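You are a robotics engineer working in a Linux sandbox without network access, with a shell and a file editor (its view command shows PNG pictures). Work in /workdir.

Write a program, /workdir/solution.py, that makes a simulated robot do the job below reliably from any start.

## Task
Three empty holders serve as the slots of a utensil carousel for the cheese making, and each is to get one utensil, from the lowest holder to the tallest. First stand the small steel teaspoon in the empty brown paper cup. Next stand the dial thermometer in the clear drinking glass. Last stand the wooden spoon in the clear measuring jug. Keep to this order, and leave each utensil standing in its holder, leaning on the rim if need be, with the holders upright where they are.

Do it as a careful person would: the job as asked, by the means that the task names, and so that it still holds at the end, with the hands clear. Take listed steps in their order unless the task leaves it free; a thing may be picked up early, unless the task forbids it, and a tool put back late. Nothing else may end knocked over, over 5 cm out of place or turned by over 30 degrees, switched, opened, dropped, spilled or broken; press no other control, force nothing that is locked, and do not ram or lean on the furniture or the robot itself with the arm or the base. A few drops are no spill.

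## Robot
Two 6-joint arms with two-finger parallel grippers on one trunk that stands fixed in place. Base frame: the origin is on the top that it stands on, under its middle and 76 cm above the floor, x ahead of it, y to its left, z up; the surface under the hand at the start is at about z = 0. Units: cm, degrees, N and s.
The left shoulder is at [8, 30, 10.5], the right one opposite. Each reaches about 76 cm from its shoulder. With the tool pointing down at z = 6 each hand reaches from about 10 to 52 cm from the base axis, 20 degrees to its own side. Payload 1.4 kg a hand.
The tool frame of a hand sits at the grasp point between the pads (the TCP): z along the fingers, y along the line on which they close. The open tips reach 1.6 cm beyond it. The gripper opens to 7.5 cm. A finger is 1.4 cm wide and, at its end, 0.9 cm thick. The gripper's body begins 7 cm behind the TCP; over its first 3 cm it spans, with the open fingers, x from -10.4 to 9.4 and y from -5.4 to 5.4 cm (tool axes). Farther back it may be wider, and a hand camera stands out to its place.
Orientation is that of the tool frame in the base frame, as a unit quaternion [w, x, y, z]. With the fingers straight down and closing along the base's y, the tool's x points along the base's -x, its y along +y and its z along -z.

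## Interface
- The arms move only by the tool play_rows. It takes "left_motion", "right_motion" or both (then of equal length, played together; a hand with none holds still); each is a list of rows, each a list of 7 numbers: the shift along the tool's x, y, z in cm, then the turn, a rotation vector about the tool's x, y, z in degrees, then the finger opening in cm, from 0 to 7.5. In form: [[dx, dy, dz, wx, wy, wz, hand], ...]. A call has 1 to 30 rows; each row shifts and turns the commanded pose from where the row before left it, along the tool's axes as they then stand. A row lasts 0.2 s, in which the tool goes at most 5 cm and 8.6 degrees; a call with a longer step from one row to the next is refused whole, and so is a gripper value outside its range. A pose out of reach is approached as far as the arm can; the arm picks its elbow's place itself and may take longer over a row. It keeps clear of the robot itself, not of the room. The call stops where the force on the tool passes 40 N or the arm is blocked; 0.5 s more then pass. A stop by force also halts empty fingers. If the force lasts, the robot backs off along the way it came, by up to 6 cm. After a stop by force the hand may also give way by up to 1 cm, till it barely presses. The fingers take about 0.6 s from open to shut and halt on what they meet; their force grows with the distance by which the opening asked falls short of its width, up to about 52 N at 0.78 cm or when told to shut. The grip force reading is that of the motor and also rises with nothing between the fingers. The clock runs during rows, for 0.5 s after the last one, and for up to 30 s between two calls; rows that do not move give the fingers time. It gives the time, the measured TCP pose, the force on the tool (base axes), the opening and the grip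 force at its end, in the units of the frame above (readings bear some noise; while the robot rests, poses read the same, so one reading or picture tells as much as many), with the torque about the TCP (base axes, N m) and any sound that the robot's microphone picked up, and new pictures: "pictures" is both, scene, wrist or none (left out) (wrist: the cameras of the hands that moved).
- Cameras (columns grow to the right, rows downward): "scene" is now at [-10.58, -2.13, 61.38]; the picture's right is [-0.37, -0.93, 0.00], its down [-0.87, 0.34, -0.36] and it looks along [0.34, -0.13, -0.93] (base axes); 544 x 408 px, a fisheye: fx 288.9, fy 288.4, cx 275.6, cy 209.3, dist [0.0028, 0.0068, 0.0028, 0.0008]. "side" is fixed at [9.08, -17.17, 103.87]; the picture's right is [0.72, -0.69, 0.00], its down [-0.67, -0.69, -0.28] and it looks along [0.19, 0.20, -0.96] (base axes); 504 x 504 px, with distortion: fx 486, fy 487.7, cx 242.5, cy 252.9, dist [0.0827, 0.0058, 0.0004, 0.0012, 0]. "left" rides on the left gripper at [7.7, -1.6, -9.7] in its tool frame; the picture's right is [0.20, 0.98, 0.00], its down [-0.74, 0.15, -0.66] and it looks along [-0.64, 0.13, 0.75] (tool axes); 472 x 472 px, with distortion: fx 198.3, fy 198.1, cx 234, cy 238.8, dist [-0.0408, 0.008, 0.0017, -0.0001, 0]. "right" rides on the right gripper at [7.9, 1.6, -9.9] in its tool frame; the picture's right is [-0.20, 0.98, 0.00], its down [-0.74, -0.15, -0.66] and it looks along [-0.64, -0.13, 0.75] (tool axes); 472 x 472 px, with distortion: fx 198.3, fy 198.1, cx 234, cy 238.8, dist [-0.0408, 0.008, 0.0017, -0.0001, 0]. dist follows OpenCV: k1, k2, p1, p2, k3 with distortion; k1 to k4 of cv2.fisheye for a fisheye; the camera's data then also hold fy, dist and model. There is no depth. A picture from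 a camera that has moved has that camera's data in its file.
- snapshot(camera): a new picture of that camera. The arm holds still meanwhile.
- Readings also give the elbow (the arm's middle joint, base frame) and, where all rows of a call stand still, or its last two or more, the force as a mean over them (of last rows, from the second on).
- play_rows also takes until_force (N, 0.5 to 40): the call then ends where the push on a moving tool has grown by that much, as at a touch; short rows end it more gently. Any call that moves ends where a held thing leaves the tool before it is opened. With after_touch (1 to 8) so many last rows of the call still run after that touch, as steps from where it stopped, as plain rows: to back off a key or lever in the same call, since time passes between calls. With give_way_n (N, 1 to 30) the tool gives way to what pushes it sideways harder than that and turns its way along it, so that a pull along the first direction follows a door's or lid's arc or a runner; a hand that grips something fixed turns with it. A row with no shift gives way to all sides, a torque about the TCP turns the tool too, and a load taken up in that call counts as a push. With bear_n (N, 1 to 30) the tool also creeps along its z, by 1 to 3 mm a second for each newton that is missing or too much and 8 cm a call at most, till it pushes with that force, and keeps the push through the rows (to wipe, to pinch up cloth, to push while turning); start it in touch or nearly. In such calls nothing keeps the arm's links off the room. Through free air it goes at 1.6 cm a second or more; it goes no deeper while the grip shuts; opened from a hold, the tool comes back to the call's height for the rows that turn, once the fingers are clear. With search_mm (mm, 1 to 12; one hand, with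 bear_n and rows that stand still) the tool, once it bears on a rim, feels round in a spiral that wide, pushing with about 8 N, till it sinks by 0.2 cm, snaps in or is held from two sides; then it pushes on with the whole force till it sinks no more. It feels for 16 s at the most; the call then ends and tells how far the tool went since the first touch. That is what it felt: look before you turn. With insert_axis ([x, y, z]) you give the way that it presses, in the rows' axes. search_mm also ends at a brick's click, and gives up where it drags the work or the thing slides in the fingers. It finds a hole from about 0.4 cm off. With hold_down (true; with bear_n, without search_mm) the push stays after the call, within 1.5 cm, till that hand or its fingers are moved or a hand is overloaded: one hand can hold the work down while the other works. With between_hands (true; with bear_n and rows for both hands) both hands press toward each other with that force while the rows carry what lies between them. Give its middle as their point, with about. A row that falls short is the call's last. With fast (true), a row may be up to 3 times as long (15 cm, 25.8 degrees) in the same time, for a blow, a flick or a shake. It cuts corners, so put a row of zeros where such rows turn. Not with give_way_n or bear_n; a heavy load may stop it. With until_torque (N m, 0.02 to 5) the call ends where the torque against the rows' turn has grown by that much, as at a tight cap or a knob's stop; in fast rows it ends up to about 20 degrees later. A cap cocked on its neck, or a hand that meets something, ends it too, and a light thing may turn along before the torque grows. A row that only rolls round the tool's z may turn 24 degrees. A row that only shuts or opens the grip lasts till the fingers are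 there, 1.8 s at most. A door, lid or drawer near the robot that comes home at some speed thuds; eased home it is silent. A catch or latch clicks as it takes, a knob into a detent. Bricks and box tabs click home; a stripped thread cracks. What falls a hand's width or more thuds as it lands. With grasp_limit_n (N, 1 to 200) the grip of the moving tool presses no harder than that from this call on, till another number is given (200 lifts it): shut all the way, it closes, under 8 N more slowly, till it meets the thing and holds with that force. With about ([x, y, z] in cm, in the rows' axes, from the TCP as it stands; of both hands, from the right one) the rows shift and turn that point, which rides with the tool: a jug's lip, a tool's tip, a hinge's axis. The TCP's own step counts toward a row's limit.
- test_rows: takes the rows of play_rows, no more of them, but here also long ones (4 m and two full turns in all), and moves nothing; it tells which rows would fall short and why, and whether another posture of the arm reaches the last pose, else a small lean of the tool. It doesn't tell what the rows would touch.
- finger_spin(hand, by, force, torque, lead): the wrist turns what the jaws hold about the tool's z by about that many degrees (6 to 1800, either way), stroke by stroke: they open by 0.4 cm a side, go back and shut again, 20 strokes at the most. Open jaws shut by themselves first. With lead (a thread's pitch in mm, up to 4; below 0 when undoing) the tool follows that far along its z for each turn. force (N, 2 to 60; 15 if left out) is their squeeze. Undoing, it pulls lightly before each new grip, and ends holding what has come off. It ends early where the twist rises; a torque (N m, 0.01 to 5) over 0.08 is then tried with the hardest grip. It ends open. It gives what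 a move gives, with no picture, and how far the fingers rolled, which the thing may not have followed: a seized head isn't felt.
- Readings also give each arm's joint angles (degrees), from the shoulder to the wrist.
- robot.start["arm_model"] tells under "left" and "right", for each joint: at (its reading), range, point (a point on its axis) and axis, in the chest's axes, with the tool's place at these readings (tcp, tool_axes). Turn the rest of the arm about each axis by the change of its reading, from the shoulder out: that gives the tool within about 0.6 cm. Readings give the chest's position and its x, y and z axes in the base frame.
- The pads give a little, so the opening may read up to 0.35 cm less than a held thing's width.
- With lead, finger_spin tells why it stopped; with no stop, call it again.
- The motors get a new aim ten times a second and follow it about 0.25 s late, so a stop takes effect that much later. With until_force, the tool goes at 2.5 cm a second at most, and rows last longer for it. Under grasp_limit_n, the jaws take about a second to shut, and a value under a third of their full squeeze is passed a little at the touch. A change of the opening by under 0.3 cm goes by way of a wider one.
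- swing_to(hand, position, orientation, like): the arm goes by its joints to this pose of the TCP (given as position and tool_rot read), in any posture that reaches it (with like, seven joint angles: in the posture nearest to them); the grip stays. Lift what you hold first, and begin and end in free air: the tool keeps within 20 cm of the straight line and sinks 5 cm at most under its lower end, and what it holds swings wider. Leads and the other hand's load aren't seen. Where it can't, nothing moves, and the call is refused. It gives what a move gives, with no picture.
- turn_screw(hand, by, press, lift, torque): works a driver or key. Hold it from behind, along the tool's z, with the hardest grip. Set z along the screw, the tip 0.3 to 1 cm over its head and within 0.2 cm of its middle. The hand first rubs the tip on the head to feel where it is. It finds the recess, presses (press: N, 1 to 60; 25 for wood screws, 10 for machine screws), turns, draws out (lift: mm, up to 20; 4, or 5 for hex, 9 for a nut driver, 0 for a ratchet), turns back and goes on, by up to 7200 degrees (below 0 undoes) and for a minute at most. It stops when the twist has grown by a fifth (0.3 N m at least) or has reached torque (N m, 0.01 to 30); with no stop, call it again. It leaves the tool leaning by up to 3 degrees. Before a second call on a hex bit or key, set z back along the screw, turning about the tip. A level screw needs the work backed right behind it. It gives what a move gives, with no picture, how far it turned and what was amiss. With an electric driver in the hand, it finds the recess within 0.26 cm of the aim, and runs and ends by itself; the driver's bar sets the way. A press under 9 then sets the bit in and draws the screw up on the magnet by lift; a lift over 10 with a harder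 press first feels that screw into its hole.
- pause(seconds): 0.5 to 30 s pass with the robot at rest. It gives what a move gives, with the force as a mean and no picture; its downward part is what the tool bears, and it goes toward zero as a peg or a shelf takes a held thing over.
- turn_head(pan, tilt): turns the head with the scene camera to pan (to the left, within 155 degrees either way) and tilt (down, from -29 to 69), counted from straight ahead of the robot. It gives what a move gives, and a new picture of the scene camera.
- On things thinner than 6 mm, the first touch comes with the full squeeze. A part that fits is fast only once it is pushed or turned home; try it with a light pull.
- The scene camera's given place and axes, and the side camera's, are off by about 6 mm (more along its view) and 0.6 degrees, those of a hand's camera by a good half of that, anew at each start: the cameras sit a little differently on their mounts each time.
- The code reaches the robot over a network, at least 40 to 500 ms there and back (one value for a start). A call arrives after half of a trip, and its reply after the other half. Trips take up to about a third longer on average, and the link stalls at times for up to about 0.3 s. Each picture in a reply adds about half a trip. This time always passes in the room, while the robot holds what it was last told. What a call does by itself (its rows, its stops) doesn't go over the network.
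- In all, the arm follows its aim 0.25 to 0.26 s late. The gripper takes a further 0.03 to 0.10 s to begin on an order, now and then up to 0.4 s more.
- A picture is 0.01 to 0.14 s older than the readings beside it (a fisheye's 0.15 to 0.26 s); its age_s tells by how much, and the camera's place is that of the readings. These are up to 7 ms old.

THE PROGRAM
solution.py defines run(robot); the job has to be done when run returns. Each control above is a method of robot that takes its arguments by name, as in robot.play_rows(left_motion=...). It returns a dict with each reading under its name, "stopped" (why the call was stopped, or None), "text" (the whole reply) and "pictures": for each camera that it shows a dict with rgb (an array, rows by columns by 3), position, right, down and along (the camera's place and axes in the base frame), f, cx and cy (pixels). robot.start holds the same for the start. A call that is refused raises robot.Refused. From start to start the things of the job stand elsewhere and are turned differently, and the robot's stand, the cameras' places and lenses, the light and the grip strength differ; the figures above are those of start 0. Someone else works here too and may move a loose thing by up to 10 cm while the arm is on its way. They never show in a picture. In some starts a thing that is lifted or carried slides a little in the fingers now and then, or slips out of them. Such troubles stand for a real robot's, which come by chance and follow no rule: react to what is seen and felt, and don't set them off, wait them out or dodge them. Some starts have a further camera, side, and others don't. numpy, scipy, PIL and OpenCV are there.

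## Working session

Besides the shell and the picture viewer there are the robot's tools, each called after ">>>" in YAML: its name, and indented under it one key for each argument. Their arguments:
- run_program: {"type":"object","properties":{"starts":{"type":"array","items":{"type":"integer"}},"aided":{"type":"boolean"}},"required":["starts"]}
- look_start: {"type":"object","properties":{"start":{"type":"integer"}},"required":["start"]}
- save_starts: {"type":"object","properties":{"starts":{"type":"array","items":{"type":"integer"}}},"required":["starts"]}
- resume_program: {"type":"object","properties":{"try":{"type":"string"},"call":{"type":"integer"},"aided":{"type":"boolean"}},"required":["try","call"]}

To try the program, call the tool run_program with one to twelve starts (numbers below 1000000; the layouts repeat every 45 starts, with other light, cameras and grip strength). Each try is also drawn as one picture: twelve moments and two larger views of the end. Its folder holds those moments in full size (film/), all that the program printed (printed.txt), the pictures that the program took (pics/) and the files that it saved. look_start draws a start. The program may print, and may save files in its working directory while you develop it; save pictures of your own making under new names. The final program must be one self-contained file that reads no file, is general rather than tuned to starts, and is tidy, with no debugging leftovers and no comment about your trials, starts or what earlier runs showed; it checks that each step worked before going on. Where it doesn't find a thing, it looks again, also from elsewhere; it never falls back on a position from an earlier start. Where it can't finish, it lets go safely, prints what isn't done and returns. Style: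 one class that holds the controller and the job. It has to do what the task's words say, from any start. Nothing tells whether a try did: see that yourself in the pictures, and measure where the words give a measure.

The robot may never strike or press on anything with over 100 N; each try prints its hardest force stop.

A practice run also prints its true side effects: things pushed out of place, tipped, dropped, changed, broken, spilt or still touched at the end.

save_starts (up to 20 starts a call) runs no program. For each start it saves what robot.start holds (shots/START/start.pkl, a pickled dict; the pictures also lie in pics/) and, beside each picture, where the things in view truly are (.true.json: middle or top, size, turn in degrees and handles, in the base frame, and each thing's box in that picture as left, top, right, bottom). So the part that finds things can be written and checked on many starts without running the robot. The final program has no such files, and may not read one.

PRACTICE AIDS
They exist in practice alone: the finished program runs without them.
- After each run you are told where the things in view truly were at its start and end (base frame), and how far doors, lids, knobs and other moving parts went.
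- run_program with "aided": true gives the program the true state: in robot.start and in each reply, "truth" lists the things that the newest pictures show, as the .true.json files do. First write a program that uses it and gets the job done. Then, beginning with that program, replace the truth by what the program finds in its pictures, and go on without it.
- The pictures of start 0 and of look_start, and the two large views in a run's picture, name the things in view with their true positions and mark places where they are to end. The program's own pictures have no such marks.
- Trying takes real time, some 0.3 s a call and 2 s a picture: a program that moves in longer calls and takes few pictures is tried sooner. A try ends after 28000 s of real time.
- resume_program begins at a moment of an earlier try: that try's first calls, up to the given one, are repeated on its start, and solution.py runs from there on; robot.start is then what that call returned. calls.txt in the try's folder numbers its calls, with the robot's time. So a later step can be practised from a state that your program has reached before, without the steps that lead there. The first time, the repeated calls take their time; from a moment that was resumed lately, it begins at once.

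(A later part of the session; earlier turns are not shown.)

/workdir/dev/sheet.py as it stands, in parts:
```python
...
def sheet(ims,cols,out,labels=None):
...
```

>>> run_program:
  starts: [177,178,179,180,181,182,183,184,185,186,187,188]

```text
start 177: the program ran to its end; ended at 237 s after 98 calls; force stops 0; side effects: none; picture: runs/042_start177/film.png
truly, at the start (base frame, cm): teaspoon middle [14.2, 13.8, 0.7], turned 101.0 degrees; paper cup middle [37.0, 17.0, 4.0], turned -90.0 degrees; dial thermometer middle [38.5, 34.6, 0.6], turned -90.0 degrees; drinking glass middle [53.4, 26.3, 5.6], turned -86.0 degrees; wooden spoon middle [18.3, 53.2, 0.8], turned 139.0 degrees; measuring jug middle [50.7, 54.9, 7.3], turned 100.0 degrees; skimmer middle [33.8, -29.6, 2.0], turned -86.0 degrees; steel dish middle [32.7, -16.5, 1.6], turned -90.0 degrees; dough scraper middle [51.1, 11.8, 0.9], turned -93.0 degrees; hob plus button middle [45.6, -17.7, 3.8], slid to -0.0 (shut 0.0, open 0.2); hob minus button middle [49.6, -17.7, 3.8], slid to -0.0 (shut 0.0, open 0.2); stock pot middle [54.8, -38.1, 13.6], turned -90.0 degrees; induction hob middle [54.8, -35.5, 3.0], turned -90.0 degrees; dough scraper middle [52.7, 7.6, 0.6], turned 90.0 degrees; paper cup of salt middle [38.1, 0.3, 4.0], turned 10.0 degrees; hob power button middle [64.0, -17.7, 3.8], slid to -0.0 (shut 0.0, open 0.2)
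truly, at the end (base frame, cm): teaspoon middle [37.8, 16.0, 5.6], turned 140.0 degrees; paper cup middle [37.0, 17.0, 4.0], turned -90.0 degrees; dial thermometer middle [50.5, 23.3, 10.9], turned 45.0 degrees; drinking glass middle [53.4, 26.4, 5.6], turned -85.0 degrees; wooden spoon middle [51.6, 49.2, 12.5], turned 102.0 degrees; measuring jug middle [50.6, 55.0, 7.3], turned 100.0 degrees; stock pot middle [54.8, -38.1, 13.6], turned -90.0 degrees
truly, parts that move: hob plus button slides from 0 (shut) to 2 (open) mm: -0 at the start, -0 to -0 on the way, -0 at the end; hob minus button slides from 0 (shut) to 2 (open) mm: -0 at the start, -0 to -0 on the way, -0 at the end; hob power button slides from 0 (shut) to 2 (open) mm: -0 at the start, -0 to -0 on the way, -0 at the end

start 178: the program ran to its end; ended at 324 s after 160 calls; force stops 0; side effects: none; picture: runs/042_start178/film.png
truly, at the start (base frame, cm): teaspoon middle [23.2, -22.7, 0.7], turned -49.0 degrees; paper cup middle [37.0, -18.0, 4.0], turned -90.0 degrees; dial thermometer middle [38.5, -0.4, 0.6], turned -90.0 degrees; drinking glass middle [53.6, -8.4, 5.6], turned 2.0 degrees; wooden spoon middle [26.0, 12.8, 0.8], turned 79.0 degrees; measuring jug middle [48.0, 13.5, 7.3], turned -90.0 degrees; paper cup of salt middle [38.1, -34.7, 4.0], turned 10.0 degrees; ricotta basket middle [52.0, 38.5, 3.6], turned -90.0 degrees; dough scraper middle [52.7, -27.4, 0.6], turned 90.0 degrees; dough scraper middle [51.1, -23.2, 0.9], turned -93.0 degrees; hob plus button middle [45.6, -52.7, 3.8], slid to -0.0 (shut 0.0, open 0.2); steel dish middle [32.7, -51.5, 1.6], turned -90.0 degrees; hob minus button middle [49.6, -52.7, 3.8], slid to -0.0 (shut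 0.0, open 0.2); ladle middle [31.5, 62.0, 4.4], turned -88.0 degrees; ricotta basket middle [65.0, 39.0, 3.6], turned -73.0 degrees; egg middle [71.1, -36.5, 3.3], turned 23.0 degrees
truly, at the end (base frame, cm): teaspoon middle [37.5, -16.9, 5.6], turned -111.0 degrees; paper cup middle [37.0, -18.1, 4.0], turned -90.0 degrees; dial thermometer middle [56.9, -10.6, 11.1], turned 143.0 degrees; drinking glass middle [53.6, -8.4, 5.6], turned 2.0 degrees; wooden spoon middle [48.3, 4.1, 12.9], turned 45.0 degrees; measuring jug middle [50.6, 5.8, 7.3], turned -88.0 degrees
truly, parts that move: hob plus button slides from 0 (shut) to 2 (open) mm: -0 at the start, -0 to -0 on the way, -0 at the end; hob minus button slides from 0 (shut) to 2 (open) mm: -0 at the start, -0 to -0 on the way, -0 at the end; hob power button slides from 0 (shut) to 2 (open) mm: -0 at the start, -0 to -0 on the way, -0 at the end

start 179: the program ran to its end; ended at 378 s after 196 calls; force stops 0; side effects: none; picture: runs/042_start179/film.png
truly, at the start (base frame, cm): teaspoon middle [20.8, -35.8, 0.7], turned -113.0 degrees; paper cup middle [37.0, -33.0, 4.0], turned -90.0 degrees; dial thermometer middle [42.1, -12.3, 0.6], turned -92.0 degrees; drinking glass middle [54.0, -7.9, 5.6], turned 90.0 degrees; wooden spoon middle [19.3, -13.1, 0.8], turned -25.0 degrees; measuring jug middle [41.8, 7.9, 7.3], turned 176.0 degrees; ladle middle [31.5, 47.0, 4.4], turned -88.0 degrees; ricotta basket middle [52.0, 23.5, 3.6], turned -90.0 degrees; dough scraper middle [51.1, -38.2, 0.9], turned -93.0 degrees; paper cup of salt middle [38.1, -49.7, 4.0], turned 10.0 degrees; colander middle [57.0, 45.0, 6.3], turned -70.0 degrees; dough scraper middle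 [52.7, -42.4, 0.6], turned 90.0 degrees; ricotta basket middle [65.0, 24.0, 3.6], turned -73.0 degrees; cheesecloth middle [10.1, 47.9, 0.0]; ricotta basket middle [78.0, 24.5, 3.6], turned -56.0 degrees; steel dish middle [32.7, -66.5, 1.6], turned -90.0 degrees
truly, at the end (base frame, cm): teaspoon middle [38.3, -32.3, 5.6], turned -134.0 degrees; paper cup middle [37.0, -33.0, 4.0], turned -90.0 degrees; dial thermometer middle [56.6, -10.6, 11.1], turned 139.0 degrees; drinking glass middle [53.8, -7.8, 5.6], turned 90.0 degrees; wooden spoon middle [41.8, 11.3, 12.9], turned -69.0 degrees; measuring jug middle [41.9, 7.9, 7.3], turned 176.0 degrees
truly, parts that move: hob plus button slides from 0 (shut) to 2 (open) mm: -0 at the start, -0 to -0 on the way, -0 at the end; hob minus button slides from 0 (shut) to 2 (open) mm: -0 at the start, -0 to -0 on the way, -0 at the end; dial turns from 0 (shut) to 355 (open) degrees: 0 at the start, 0 to 0 on the way, 0 at the end

start 180: the program ran to its end; ended at 235 s after 114 calls; force stops 0; side effects: none; picture: runs/042_start180/film.png
truly, at the start (base frame, cm): teaspoon middle [10.0, -9.9, 0.7], turned 56.0 degrees; paper cup middle [29.7, -16.7, 4.0], turned 24.0 degrees; dial thermometer middle [31.9, 15.3, 0.6], turned 85.0 degrees; drinking glass middle [45.0, -9.2, 5.6], turned -170.0 degrees; wooden spoon middle [21.4, 8.0, 0.8], turned -100.0 degrees; measuring jug middle [45.1, 10.3, 7.3], turned 98.0 degrees; paper cup of salt middle [33.1, -34.7, 4.0], turned 10.0 degrees; dough scraper middle [47.7, -27.4, 0.6], turned 90.0 degrees; ricotta basket middle [47.0, 38.5, 3.6], turned -90.0 degrees; dough scraper middle [46.1, -23.2, 0.9], turned -93.0 degrees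; ricotta basket middle [60.0, 39.0, 3.6], turned -73.0 degrees; hob plus button middle [40.6, -52.7, 3.8], slid to -0.0 (shut 0.0, open 0.2); hob minus button middle [44.6, -52.7, 3.8], slid to -0.0 (shut 0.0, open 0.2); steel dish middle [27.7, -51.5, 1.6], turned -90.0 degrees; egg middle [66.1, -36.5, 3.3], turned 23.0 degrees; ladle middle [26.5, 62.0, 4.4], turned -88.0 degrees
truly, at the end (base frame, cm): teaspoon middle [29.0, -18.1, 5.6], turned 74.0 degrees; paper cup middle [29.7, -16.7, 4.0], turned 24.0 degrees; dial thermometer middle [43.7, -12.9, 11.2], turned 71.0 degrees; drinking glass middle [45.0, -9.2, 5.6], turned -170.0 degrees; wooden spoon middle [46.0, 4.5, 12.5], turned 95.0 degrees; measuring jug middle [45.1, 10.3, 7.3], turned 98.0 degrees
truly, parts that move: hob plus button slides from 0 (shut) to 2 (open) mm: -0 at the start, -0 to -0 on the way, -0 at the end; hob minus button slides from 0 (shut) to 2 (open) mm: -0 at the start, -0 to -0 on the way, -0 at the end; hob power button slides from 0 (shut) to 2 (open) mm: -0 at the start, -0 to -0 on the way, -0 at the end

start 181: the program ran to its end; ended at 198 s after 88 calls; force stops 0; side effects: none; picture: runs/042_start181/film.png
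truly, at the start (base frame, cm): teaspoon middle [27.0, -25.6, 0.7], turned 88.0 degrees; paper cup middle [37.0, -23.0, 4.0], turned -90.0 degrees; dial thermometer middle [36.7, 18.2, 0.6], turned 84.0 degrees; drinking glass middle [38.9, -8.8, 5.6], turned -162.0 degrees; wooden spoon middle [18.7, 9.1, 0.8], turned 88.0 degrees; measuring jug middle [50.7, 12.5, 7.3], turned 2.0 degrees; paper cup of salt middle [38.1, -39.7, 4.0], turned 10.0 degrees; ricotta basket middle [52.0, 33.5, 3.6], turned -90.0 degrees; dough scraper middle [51.1, -28.2, 0.9], turned -93.0 degrees; dough scraper middle [52.7, -32.4, 0.6], turned 90.0 degrees; ladle middle [31.5, 57.0, 4.4], turned -88.0 degrees; ricotta basket middle [65.0, 34.0, 3.6], turned -73.0 degrees; hob plus button middle [45.6, -57.7, 3.8], slid to -0.0 (shut 0.0, open 0.2); steel dish middle [32.7, -56.5, 1.6], turned -90.0 degrees; hob minus button middle [49.6, -57.7, 3.8], slid to -0.0 (shut 0.0, open 0.2); colander middle [57.0, 55.0, 6.3], turned -70.0 degrees
truly, at the end (base frame, cm): teaspoon middle [38.1, -22.3, 5.6], turned -124.0 degrees; paper cup middle [37.0, -23.0, 4.0], turned -90.0 degrees; dial thermometer middle [42.4, -6.9, 11.1], turned -159.0 degrees; drinking glass middle [38.9, -8.8, 5.6], turned -162.0 degrees; wooden spoon middle [49.6, 8.7, 12.9], turned 99.0 degrees; measuring jug middle [50.7, 12.5, 7.3], turned 2.0 degrees
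truly, parts that move: hob plus button slides from 0 (shut) to 2 (open) mm: -0 at the start, -0 to -0 on the way, -0 at the end; hob minus button slides from 0 (shut) to 2 (open) mm: -0 at the start, -0 to -0 on the way, -0 at the end; hob power button slides from 0 (shut) to 2 (open) mm: -0 at the start, -0 to -0 on the way, -0 at the end

start 182: the program ran to its end; ended at 259 s after 118 calls; force stops 0; side effects: none; picture: runs/042_start182/film.png
truly, at the start (base frame, cm): teaspoon middle [28.7, -12.7, 0.7], turned 167.0 degrees; paper cup middle [37.0, -23.0, 4.0], turned -90.0 degrees; dial thermometer middle [36.6, 11.8, 0.6], turned 96.0 degrees; drinking glass middle [52.0, -12.3, 5.6], turned 115.0 degrees; wooden spoon middle [18.8, 14.1, 0.8], turned 106.0 degrees; measuring jug middle [50.4, 8.5, 7.3], turned -81.0 degrees; paper cup of salt middle [38.1, -39.7, 4.0], turned 10.0 degrees; ricotta basket middle [52.0, 33.5, 3.6], turned -90.0 degrees; dough scraper middle [51.1, -28.2, 0.9], turned -93.0 degrees; dough scraper middle [52.7, -32.4, 0.6], turned 90.0 degrees; ladle middle [31.5, 57.0, 4.4], turned -88.0 degrees; ricotta basket middle [65.0, 34.0, 3.6], turned -73.0 degrees; hob plus button middle [45.6, -57.7, 3.8], slid to -0.0 (shut 0.0, open 0.2); steel dish middle [32.7, -56.5, 1.6], turned -90.0 degrees; hob minus button middle [49.6, -57.7, 3.8], slid to -0.0 (shut 0.0, open 0.2); colander middle [57.0, 55.0, 6.3], turned -70.0 degrees
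truly, at the end (base frame, cm): teaspoon middle [37.8, -22.2, 5.6], turned -137.0 degrees; paper cup middle [36.9, -23.0, 4.0], turned -90.0 degrees; dial thermometer middle [49.5, -9.3, 11.2], turned -50.0 degrees; drinking glass middle [52.0, -12.3, 5.6], turned 115.0 degrees; wooden spoon middle [53.8, 8.9, 12.9], turned 161.0 degrees; measuring jug middle [50.4, 8.5, 7.3], turned -81.0 degrees
truly, parts that move: hob plus button slides from 0 (shut) to 2 (open) mm: -0 at the start, -0 to -0 on the way, -0 at the end; hob minus button slides from 0 (shut) to 2 (open) mm: -0 at the start, -0 to -0 on the way, -0 at the end

start 183: the program ran to its end; ended at 220 s after 84 calls; force stops 0; side effects: none; picture: runs/042_start183/film.png
truly, at the start (base frame, cm): teaspoon middle [21.8, -7.5, 0.7], turned 105.0 degrees; paper cup middle [35.5, -20.0, 4.0], turned -179.0 degrees; dial thermometer middle [38.5, -0.4, 0.6], turned -90.0 degrees; drinking glass middle [48.9, -3.3, 5.6], turned -13.0 degrees; wooden spoon middle [27.0, 22.3, 0.8], turned 88.0 degrees; measuring jug middle [50.0, 17.1, 7.3], turned 93.0 degrees; paper cup of salt middle [38.1, -34.7, 4.0], turned 10.0 degrees; dough scraper middle [52.7, -27.4, 0.6], turned 90.0 degrees; ricotta basket middle [52.0, 38.5, 3.6], turned -90.0 degrees; dough scraper middle [51.1, -23.2, 0.9], turned -93.0 degrees; hob plus button middle [45.6, -52.7, 3.8], slid to -0.0 (shut 0.0, open 0.2); steel dish middle [32.7, -51.5, 1.6], turned -90.0 degrees; hob minus button middle [49.6, -52.7, 3.8], slid to -0.0 (shut 0.0, open 0.2); ladle middle [31.5, 62.0, 4.4], turned -88.0 degrees; ricotta basket middle [65.0, 39.0, 3.6], turned -73.0 degrees; egg middle [71.1, -36.5, 3.3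], turned 23.0 degrees
truly, at the end (base frame, cm): teaspoon middle [35.4, -21.2, 5.6], turned 80.0 degrees; paper cup middle [35.5, -20.0, 4.0], turned -179.0 degrees; dial thermometer middle [52.8, -3.6, 11.2], turned 178.0 degrees; drinking glass middle [48.9, -3.3, 5.6], turned -13.0 degrees; wooden spoon middle [50.5, 11.2, 12.5], turned 86.0 degrees; measuring jug middle [50.0, 17.1, 7.3], turned 93.0 degrees
truly, parts that move: hob plus button slides from 0 (shut) to 2 (open) mm: -0 at the start, -0 to -0 on the way, -0 at the end; hob minus button slides from 0 (shut) to 2 (open) mm: -0 at the start, -0 to -0 on the way, -0 at the end; hob power button slides from 0 (shut) to 2 (open) mm: -0 at the start, -0 to -0 on the way, -0 at the end

start 184: the program ran to its end; ended at 677 s after 709 calls; force stops 1, the hardest at 63 N; side effects: none; picture: runs/042_start184/film.png
truly, at the start (base frame, cm): teaspoon middle [15.7, -22.3, 0.7], turned 172.0 degrees; paper cup middle [32.0, -18.0, 4.0], turned -90.0 degrees; dial thermometer middle [33.5, -0.4, 0.6], turned -90.0 degrees; drinking glass middle [43.7, -4.2, 5.6], turned 162.0 degrees; wooden spoon middle [21.2, 7.4, 0.8], turned -69.0 degrees; measuring jug middle [43.0, 13.5, 7.3], turned -90.0 degrees; paper cup of salt middle [33.1, -34.7, 4.0], turned 10.0 degrees; ricotta basket middle [47.0, 38.5, 3.6], turned -90.0 degrees; dough scraper middle [47.7, -27.4, 0.6], turned 90.0 degrees; dough scraper middle [46.1, -23.2, 0.9], turned -93.0 degrees; ricotta basket middle [60.0, 39.0, 3.6], turned -73.0 degrees; hob plus button middle [40.6, -52.7, 3.8], slid to -0.0 (shut 0.0, open 0.2); hob minus button middle [44.6, -52.7, 3.8], slid to -0.0 (shut 0.0,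 open 0.2); steel dish middle [27.7, -51.5, 1.6], turned -90.0 degrees; egg middle [66.1, -36.5, 3.3], turned 23.0 degrees; ladle middle [26.5, 62.0, 4.4], turned -88.0 degrees
truly, at the end (base frame, cm): teaspoon middle [32.3, -16.5, 5.2], turned -126.0 degrees; paper cup middle [31.9, -18.1, 4.0], turned -90.0 degrees; dial thermometer middle [47.0, -6.2, 11.2], turned 157.0 degrees; drinking glass middle [43.7, -4.2, 5.6], turned 162.0 degrees; wooden spoon middle [42.0, 19.2, 12.5], turned -85.0 degrees; measuring jug middle [41.8, 13.2, 7.3], turned -91.0 degrees
truly, parts that move: hob plus button slides from 0 (shut) to 2 (open) mm: -0 at the start, -0 to -0 on the way, -0 at the end; hob minus button slides from 0 (shut) to 2 (open) mm: -0 at the start, -0 to -0 on the way, -0 at the end; hob power button slides from 0 (shut) to 2 (open) mm: -0 at the start, -0 to -0 on the way, -0 at the end

start 185: the program ran to its end; ended at 190 s after 113 calls; force stops 0; side effects: none; picture: runs/042_start185/film.png
truly, at the start (base frame, cm): teaspoon middle [14.3, -17.1, 0.7], turned -106.0 degrees; paper cup middle [37.0, -13.0, 4.0], turned -90.0 degrees; dial thermometer middle [36.8, 25.0, 0.6], turned 95.0 degrees; drinking glass middle [50.4, 1.2, 5.6], turned -92.0 degrees; wooden spoon middle [22.8, 14.4, 0.8], turned -78.0 degrees; measuring jug middle [51.3, 25.5, 7.3], turned 107.0 degrees; paper cup of salt middle [38.1, -29.7, 4.0], turned 10.0 degrees; dough scraper middle [52.7, -22.4, 0.6], turned 90.0 degrees; hob plus button middle [45.6, -47.7, 3.8], slid to -0.0 (shut 0.0, open 0.2); ricotta basket middle [52.0, 43.5, 3.6], turned -90.0 degrees; steel dish middle [32.7, -46.5, 1.6], turned -90.0 degrees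; hob minus button middle [49.6, -47.7, 3.8], slid to -0.0 (shut 0.0, open 0.2); dough scraper middle [51.1, -18.2, 0.9], turned -93.0 degrees; skimmer middle [33.8, -59.6, 2.0], turned -86.0 degrees; ricotta basket middle [65.0, 44.0, 3.6], turned -73.0 degrees; hob power button middle [64.0, -47.7, 3.8], slid to -0.0 (shut 0.0, open 0.2)
truly, at the end (base frame, cm): teaspoon middle [37.8, -12.1, 5.6], turned -140.0 degrees; paper cup middle [37.0, -13.0, 4.0], turned -90.0 degrees; dial thermometer middle [47.3, -1.3, 11.1], turned 41.0 degrees; drinking glass middle [50.4, 1.2, 5.6], turned -92.0 degrees; wooden spoon middle [52.8, 19.5, 12.7], turned 120.0 degrees; measuring jug middle [51.2, 25.5, 7.3], turned 108.0 degrees
truly, parts that move: hob plus button slides from 0 (shut) to 2 (open) mm: -0 at the start, -0 to -0 on the way, -0 at the end; hob minus button slides from 0 (shut) to 2 (open) mm: -0 at the start, -0 to -0 on the way, -0 at the end; hob power button slides from 0 (shut) to 2 (open) mm: -0 at the start, -0 to -0 on the way, -0 at the end

start 186: the program ran to its end; ended at 211 s after 124 calls; force stops 0; side effects: none; picture: runs/042_start186/film.png
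truly, at the start (base frame, cm): teaspoon middle [17.6, -16.8, 0.7], turned 96.0 degrees; paper cup middle [32.4, -13.8, 4.0], turned 104.0 degrees; dial thermometer middle [35.7, 8.3, 0.6], turned -80.0 degrees; drinking glass middle [50.6, 0.3, 5.6], turned 47.0 degrees; wooden spoon middle [21.6, 15.6, 0.8], turned -103.0 degrees; measuring jug middle [51.0, 18.4, 7.3], turned 90.0 degrees; paper cup of salt middle [38.1, -29.7, 4.0], turned 10.0 degrees; dough scraper middle [52.7, -22.4, 0.6], turned 90.0 degrees; hob plus button middle [45.6, -47.7, 3.8], slid to -0.0 (shut 0.0, open 0.2); ricotta basket middle [52.0, 43.5, 3.6], turned -90.0 degrees; steel dish middle [32.7, -46.5, 1.6], turned -90.0 degrees; hob minus button middle [49.6, -47.7, 3.8], slid to -0.0 (shut 0.0, open 0.2); dough scraper middle [51.1, -18.2, 0.9], turned -93.0 degrees; skimmer middle [33.8, -59.6, 2.0], turned -86.0 degrees; ricotta basket middle [65.0, 44.0, 3.6], turned -73.0 degrees; hob power button middle [64.0, -47.7, 3.8], slid to -0.0 (shut 0.0, open 0.2)
truly, at the end (base frame, cm): teaspoon middle [33.4, -12.9, 5.6], turned -146.0 degrees; paper cup middle [32.4, -13.8, 4.0], turned 104.0 degrees; dial thermometer middle [54.5, 0.8, 11.2], turned -164.0 degrees; drinking glass middle [50.6, 0.3, 5.6], turned 47.0 degrees; wooden spoon middle [50.7, 12.3, 12.6], turned 102.0 degrees; measuring jug middle [51.0, 18.3, 7.3], turned 91.0 degrees
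truly, parts that move: hob plus button slides from 0 (shut) to 2 (open) mm: -0 at the start, -0 to -0 on the way, -0 at the end; hob minus button slides from 0 (shut) to 2 (open) mm: -0 at the start, -0 to -0 on the way, -0 at the end; hob power button slides from 0 (shut) to 2 (open) mm: -0 at the start, -0 to -0 on the way, -0 at the end; dial turns from 0 (shut) to 355 (open) degrees: 0 at the start, 0 to 0 on the way, 0 at the end

start 187: the program ran to its end; ended at 265 s after 134 calls; force stops 0; side effects: none; picture: runs/042_start187/film.png
truly, at the start (base frame, cm): teaspoon middle [21.4, -19.1, 0.7], turned -87.0 degrees; paper cup middle [32.9, -20.0, 4.0], turned -74.0 degrees; dial thermometer middle [36.8, 3.9, 0.6], turned -98.0 degrees; drinking glass middle [49.4, -3.1, 5.6], turned -17.0 degrees; wooden spoon middle [15.9, 13.8, 0.8], turned 163.0 degrees; measuring jug middle [49.9, 14.0, 7.3], turned -91.0 degrees; paper cup of salt middle [38.1, -34.7, 4.0], turned 10.0 degrees; dough scraper middle [52.7, -27.4, 0.6], turned 90.0 degrees; ricotta basket middle [52.0, 38.5, 3.6], turned -90.0 degrees; dough scraper middle [51.1, -23.2, 0.9], turned -93.0 degrees; hob plus button middle [45.6, -52.7, 3.8], slid to -0.0 (shut 0.0, open 0.2); steel dish middle [32.7, -51.5, 1.6], turned -90.0 degrees; hob minus button middle [49.6, -52.7, 3.8], slid to -0.0 (shut 0.0, open 0.2); ladle middle [31.5, 62.0, 4.4], turned -88.0 degrees; ricotta basket middle [65.0, 39.0, 3.6], turned -73.0 degrees; egg middle [71.1, -36.5, 3.3], turned 23.0 degrees
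truly, at the end (base frame, cm): teaspoon middle [33.4, -18.9, 5.6], turned -125.0 degrees; paper cup middle [32.9, -20.0, 4.0], turned -73.0 degrees; dial thermometer middle [53.2, -4.4, 11.1], turned 164.0 degrees; drinking glass middle [49.4, -3.1, 5.6], turned -17.0 degrees; wooden spoon middle [51.5, 12.0, 12.9], turned 111.0 degrees; measuring jug middle [49.9, 14.1, 7.3], turned -90.0 degrees
truly, parts that move: hob plus button slides from 0 (shut) to 2 (open) mm: -0 at the start, -0 to -0 on the way, -0 at the end; hob minus button slides from 0 (shut) to 2 (open) mm: -0 at the start, -0 to -0 on the way, -0 at the end; hob power button slides from 0 (shut) to 2 (open) mm: -0 at the start, -0 to -0 on the way, -0 at the end

start 188: the program ran to its end; ended at 417 s after 208 calls; force stops 0; side effects: none; picture: runs/042_start188/film.png
truly, at the start (base frame, cm): teaspoon middle [22.5, -23.9, 0.7], turned 9.0 degrees; paper cup middle [37.0, -18.0, 4.0], turned -90.0 degrees; dial thermometer middle [38.5, -0.4, 0.6], turned -90.0 degrees; drinking glass middle [53.1, -9.0, 5.6], turned 86.0 degrees; wooden spoon middle [20.8, 2.2, 0.8], turned 129.0 degrees; measuring jug middle [42.8, 24.1, 7.3], turned -1.0 degrees; paper cup of salt middle [38.1, -34.7, 4.0], turned 10.0 degrees; ricotta basket middle [52.0, 38.5, 3.6], turned -90.0 degrees; dough scraper middle [52.7, -27.4, 0.6], turned 90.0 degrees; dough scraper middle [51.1, -23.2, 0.9], turned -93.0 degrees; hob plus button middle [45.6, -52.7, 3.8], slid to -0.0 (shut 0.0, open 0.2); steel dish middle [32.7, -51.5, 1.6], turned -90.0 degrees; hob minus button middle [49.6, -52.7, 3.8], slid to -0.0 (shut 0.0, open 0.2); ladle middle [31.5, 62.0, 4.4], turned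 -88.0 degrees; ricotta basket middle [65.0, 39.0, 3.6], turned -73.0 degrees; skimmer middle [33.8, -64.6, 2.0], turned -86.0 degrees
truly, at the end (base frame, cm): teaspoon middle [37.8, -17.0, 5.6], turned -111.0 degrees; paper cup middle [37.0, -18.0, 4.0], turned -90.0 degrees; dial thermometer middle [51.6, -5.4, 11.1], turned -71.0 degrees; drinking glass middle [53.1, -9.0, 5.6], turned 86.0 degrees; wooden spoon middle [42.6, 20.5, 12.9], turned 106.0 degrees; measuring jug middle [42.8, 24.1, 7.3], turned -1.0 degrees
truly, parts that move: hob plus button slides from 0 (shut) to 2 (open) mm: -0 at the start, -0 to -0 on the way, -0 at the end; hob minus button slides from 0 (shut) to 2 (open) mm: -0 at the start, -0 to -0 on the way, -0 at the end
```

```bash
cd /workdir; for s in $(seq 177 188); do echo "$s: $(cat runs/042_start$s/printed.txt | tr '\n' '|' | cut -c1-200)"; done; python - <<'E'
from PIL import Image, ImageDraw
ims=[]
for s in range(177,189):
    import glob
    f=sorted(glob.glob(f'/workdir/runs/042_start{s}/film/*.png'))[-1]
    im=Image.open(f).convert('RGB'); ImageDraw.Draw(im).text((5,5),str(s),fill=(255,255,0)); ims.append(im)
print(ims[0].size)
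w,h=ims[0].size
c=(int(w*.18),int(h*.12),int(w*.82),int(h*.8))
for k in (0,1):
    W=Image.new('RGB',(3*620,2*494))
    for i,im in enumerate(ims[6*k:6*k+6]):
        t=im.crop(c).resize((620,494),Image.LANCZOS); ImageDraw.Draw(t).text((5,5),str(177+6*k+i),fill=(255,255,0)); W.paste(t,(i%3*620,i//3*494))
    W.save(f'/workdir/view/end042_{k}.png')
E
awk '{print $2,$3,$4}' runs/042_start184/calls.txt | head -5; head -3 runs/042_start184/calls.txt; grep -n -i "stop" runs/042_start184/calls.txt | cut -c1-250 | head -30
```

```text
177: 
178: 
179: 
180: 
181: 
182: 
183: 
184: 
185: 
186: 
187: 
188: 
(640, 400)
1.8 s play_rows
5.4 s play_rows
7.2 s play_rows
10.9 s play_rows
12.1 s turn_head
1 1.8 s play_rows
2 5.4 s play_rows
3 7.2 s play_rows
```

View /workdir/view/end042_0.png

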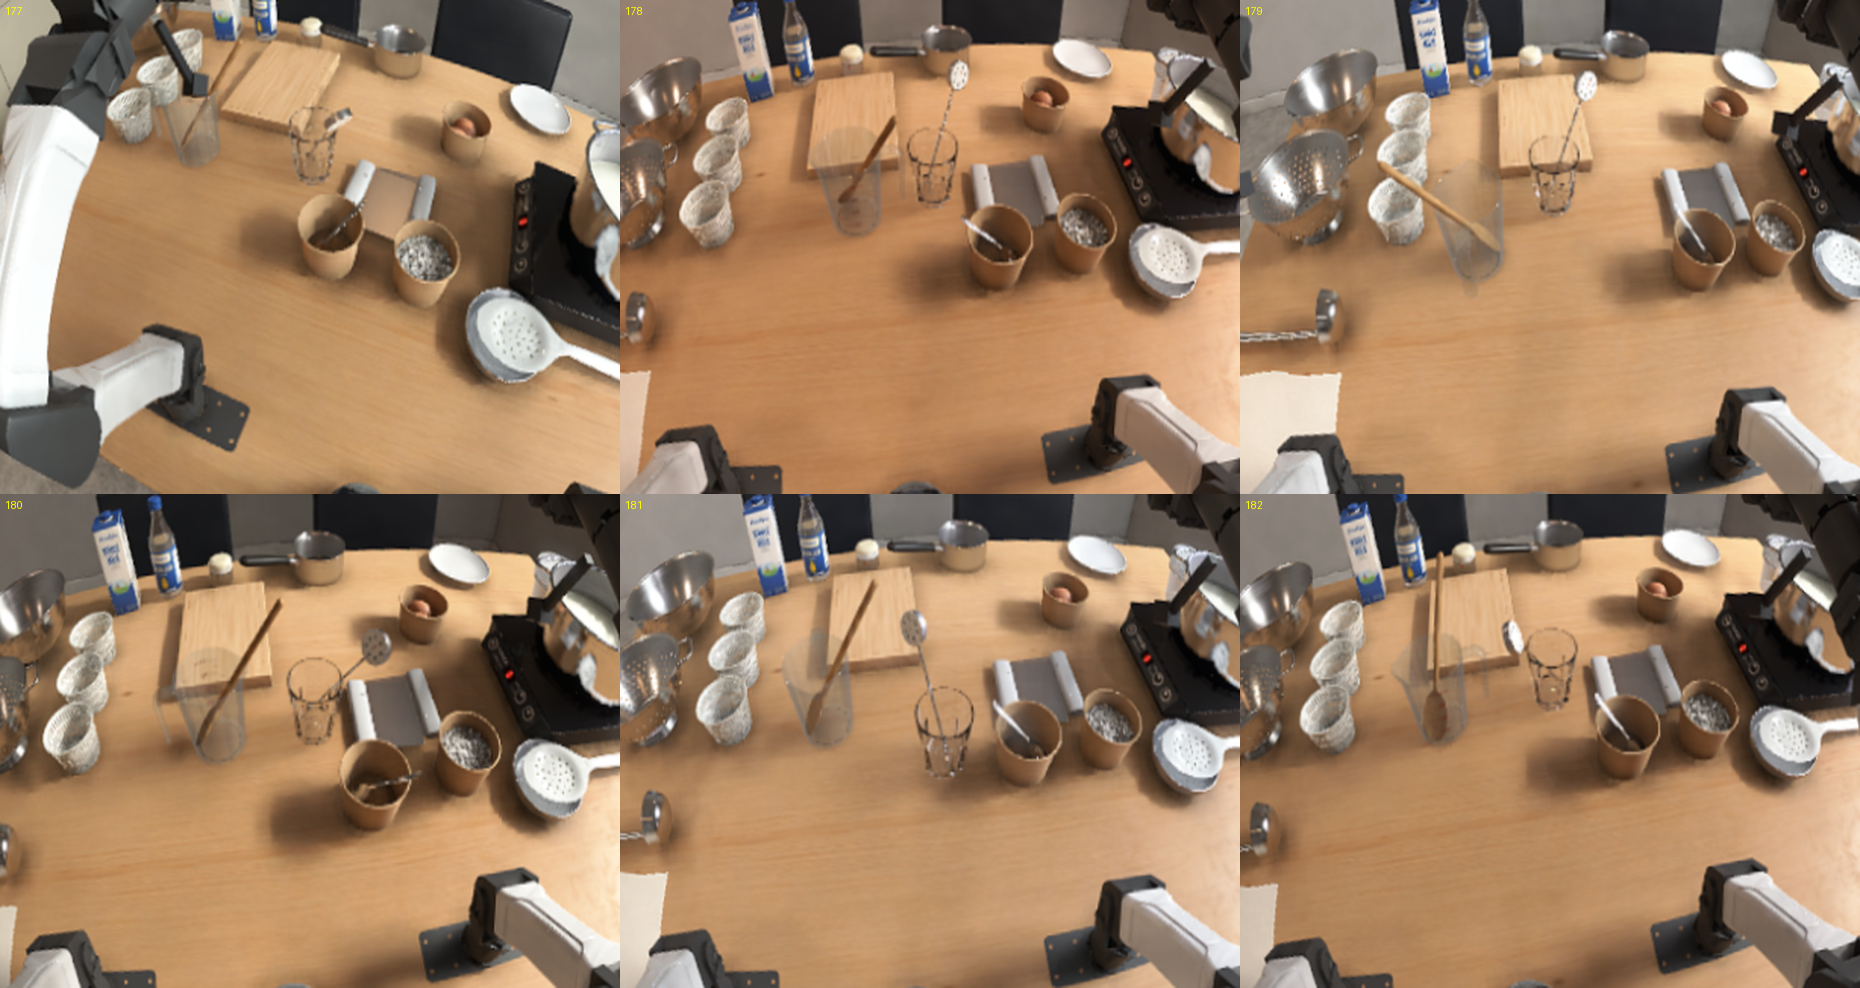

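View /workdir/view/end042_1.png

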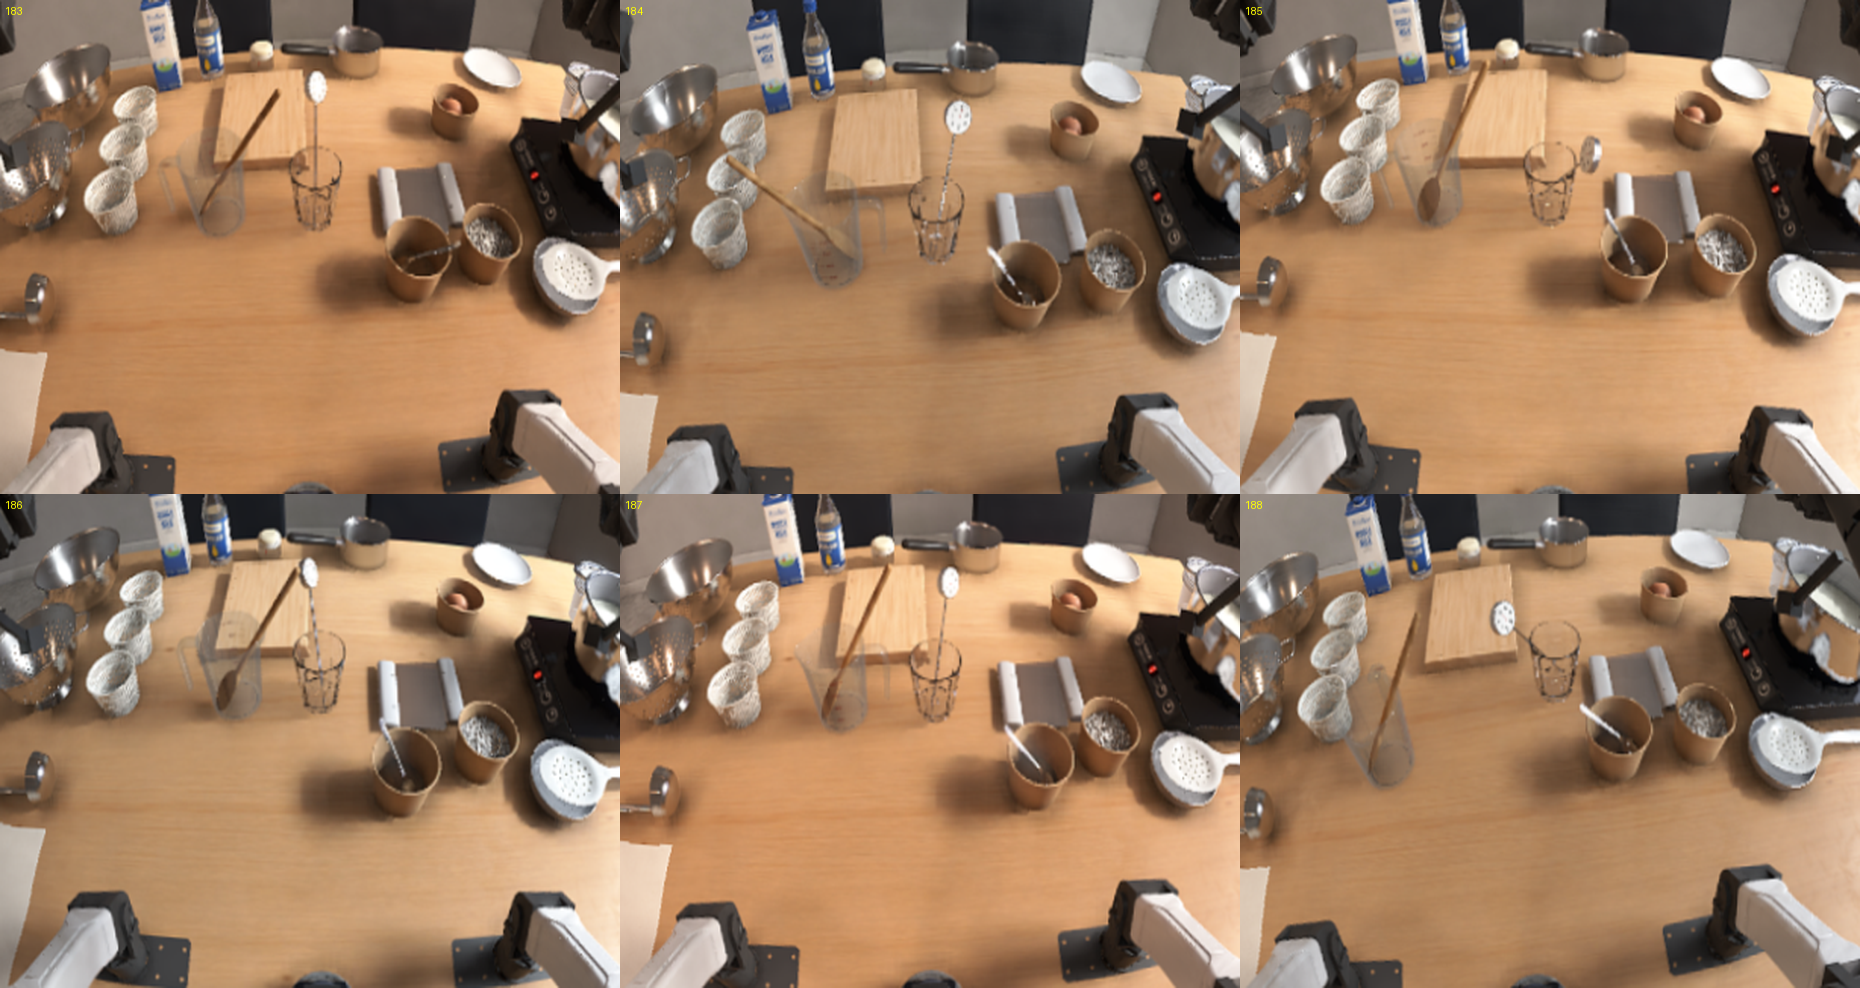

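View /workdir/runs/042_start184/film.png

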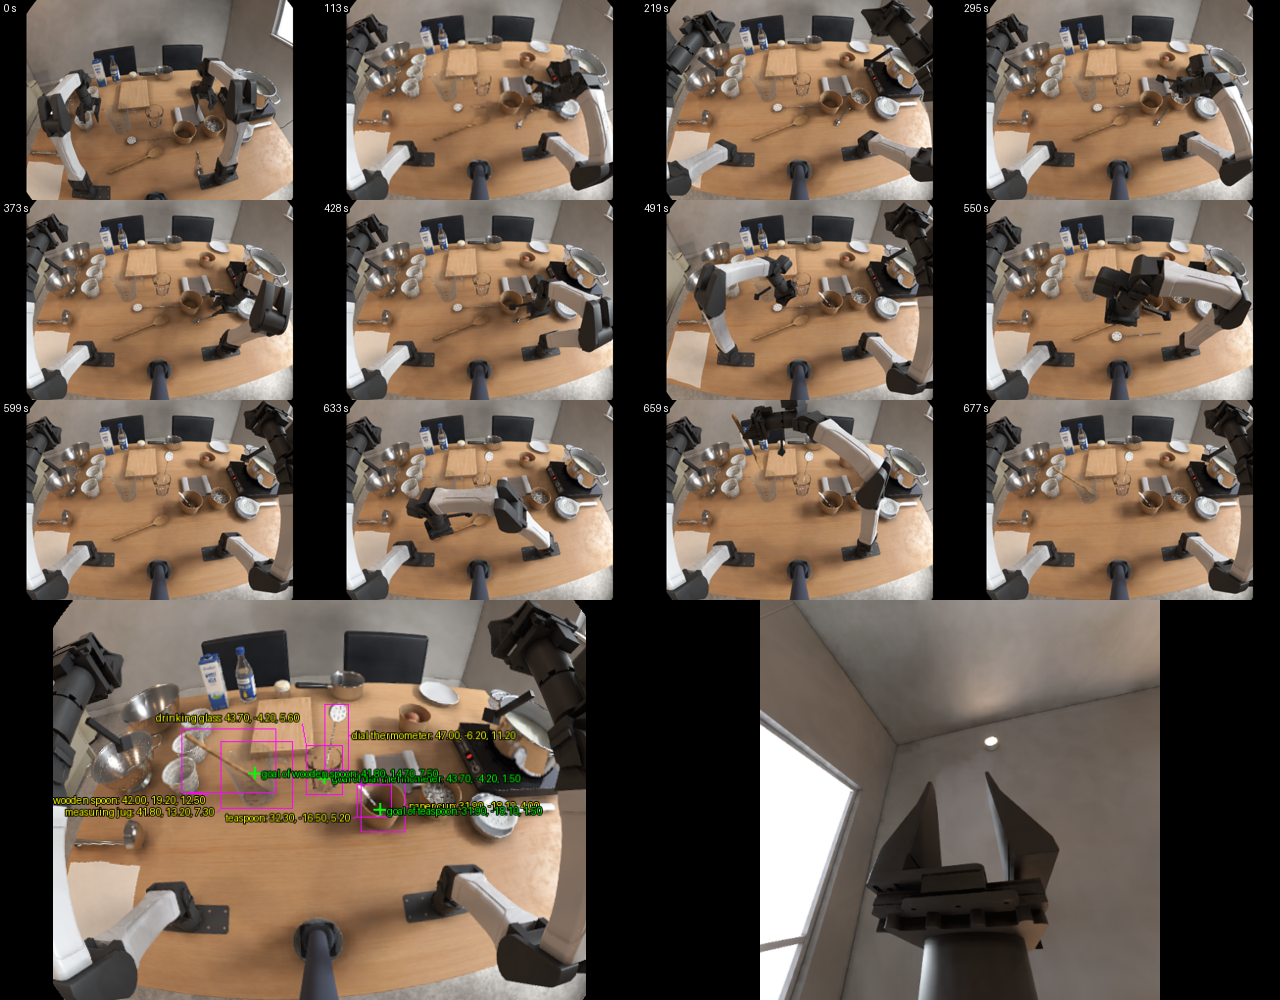

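```bash
cd /workdir; cat > dev/y1.py <<'E'
"""Contact sheet of the scene pictures of a run: y1.py RUN x0 y0 x1 y1 [first last] """
import sys,glob,os
from PIL import Image, ImageDraw
run=sys.argv[1]; box=tuple(map(int,sys.argv[2:6]))
lo,hi=(map(int,sys.argv[6:8]) if len(sys.argv)>6 else (0,99999))
T={int(l.split()[0]):l.split()[1] for l in open(f'/workdir/runs/{run}/calls.txt')}
fs=[f for f in sorted(glob.glob(f'/workdir/runs/{run}/pics/*_scene.png')) if lo<=int(os.path.basename(f).split('_')[0])<=hi]
print(len(fs),[os.path.basename(f).split('_')[0] for f in fs])
w,h=box[2]-box[0],box[3]-box[1]
s=min(1.6,(1800*1300/(len(fs)*w*h))**.5); w,h=int(w*s),int(h*s); n=1800//w
W=Image.new('RGB',(n*w,-(-len(fs)//n)*h))
for i,f in enumerate(fs):
    k=int(os.path.basename(f).split('_')[0])
    t=Image.open(f).convert('RGB').crop(box).resize((w,h),Image.LANCZOS); ImageDraw.Draw(t).text((3,3),f'{k} {T.get(k,"")}s',fill=(255,255,0)); W.paste(t,(i%n*w,i//n*h))
W.save('/workdir/view/sheet.png')
E
python dev/y1.py 042_start184 280 130 480 320 0 600; awk '{c[$4]++} END{for(k in c)print k,c[k]}' runs/042_start184/calls.txt; python - <<'E'
L=[l.split() for l in open('/workdir/runs/042_start184/calls.txt')]
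import itertools
print(' '.join(f"{g[0][1]}:{k[0]}{len(g)}" for k,g in ((k,list(g)) for k,g in itertools.groupby(L,key=lambda l:l[3]))))
E
```

```text
58 ['000', '007', '008', '009', '010', '011', '021', '023', '025', '030', '039', '073', '075', '077', '081', '118', '120', '122', '126', '133', '134', '135', '136', '137', '175', '177', '179', '183', '190', '191', '192', '193', '194', '195', '198', '201', '203', '206', '243', '245', '249', '250', '251', '252', '253', '292', '294', '296', '300', '306', '307', '308', '309', '310', '457', '459', '461', '466']
snapshot 1
test_rows 476
turn_head 12
play_rows 220
1.8:p4 12.1:t1 12.8:p2 28.6:t1 29.4:p1 32.7:t7 39.1:p17 69.8:t31 77.3:p9 99.0:t33 112.5:p16 146.1:t1 146.9:p1 150.2:t1 151.0:p1 151.4:t35 167.1:p16 198.6:t1 199.3:p1 202.9:t1 203.7:p1 207.0:t1 208.9:p6 220.8:s1 223.9:t1 225.5:p3 228.4:t34 245.1:p8 266.4:t1 267.2:p1 272.1:t1 272.9:p1 273.6:t36 294.7:p16 332.3:t1 333.1:p1 337.7:t1 338.5:p1 339.1:t144 364.1:p11 387.2:t149 409.7:p76 610.9:t7 619.5:p27
```

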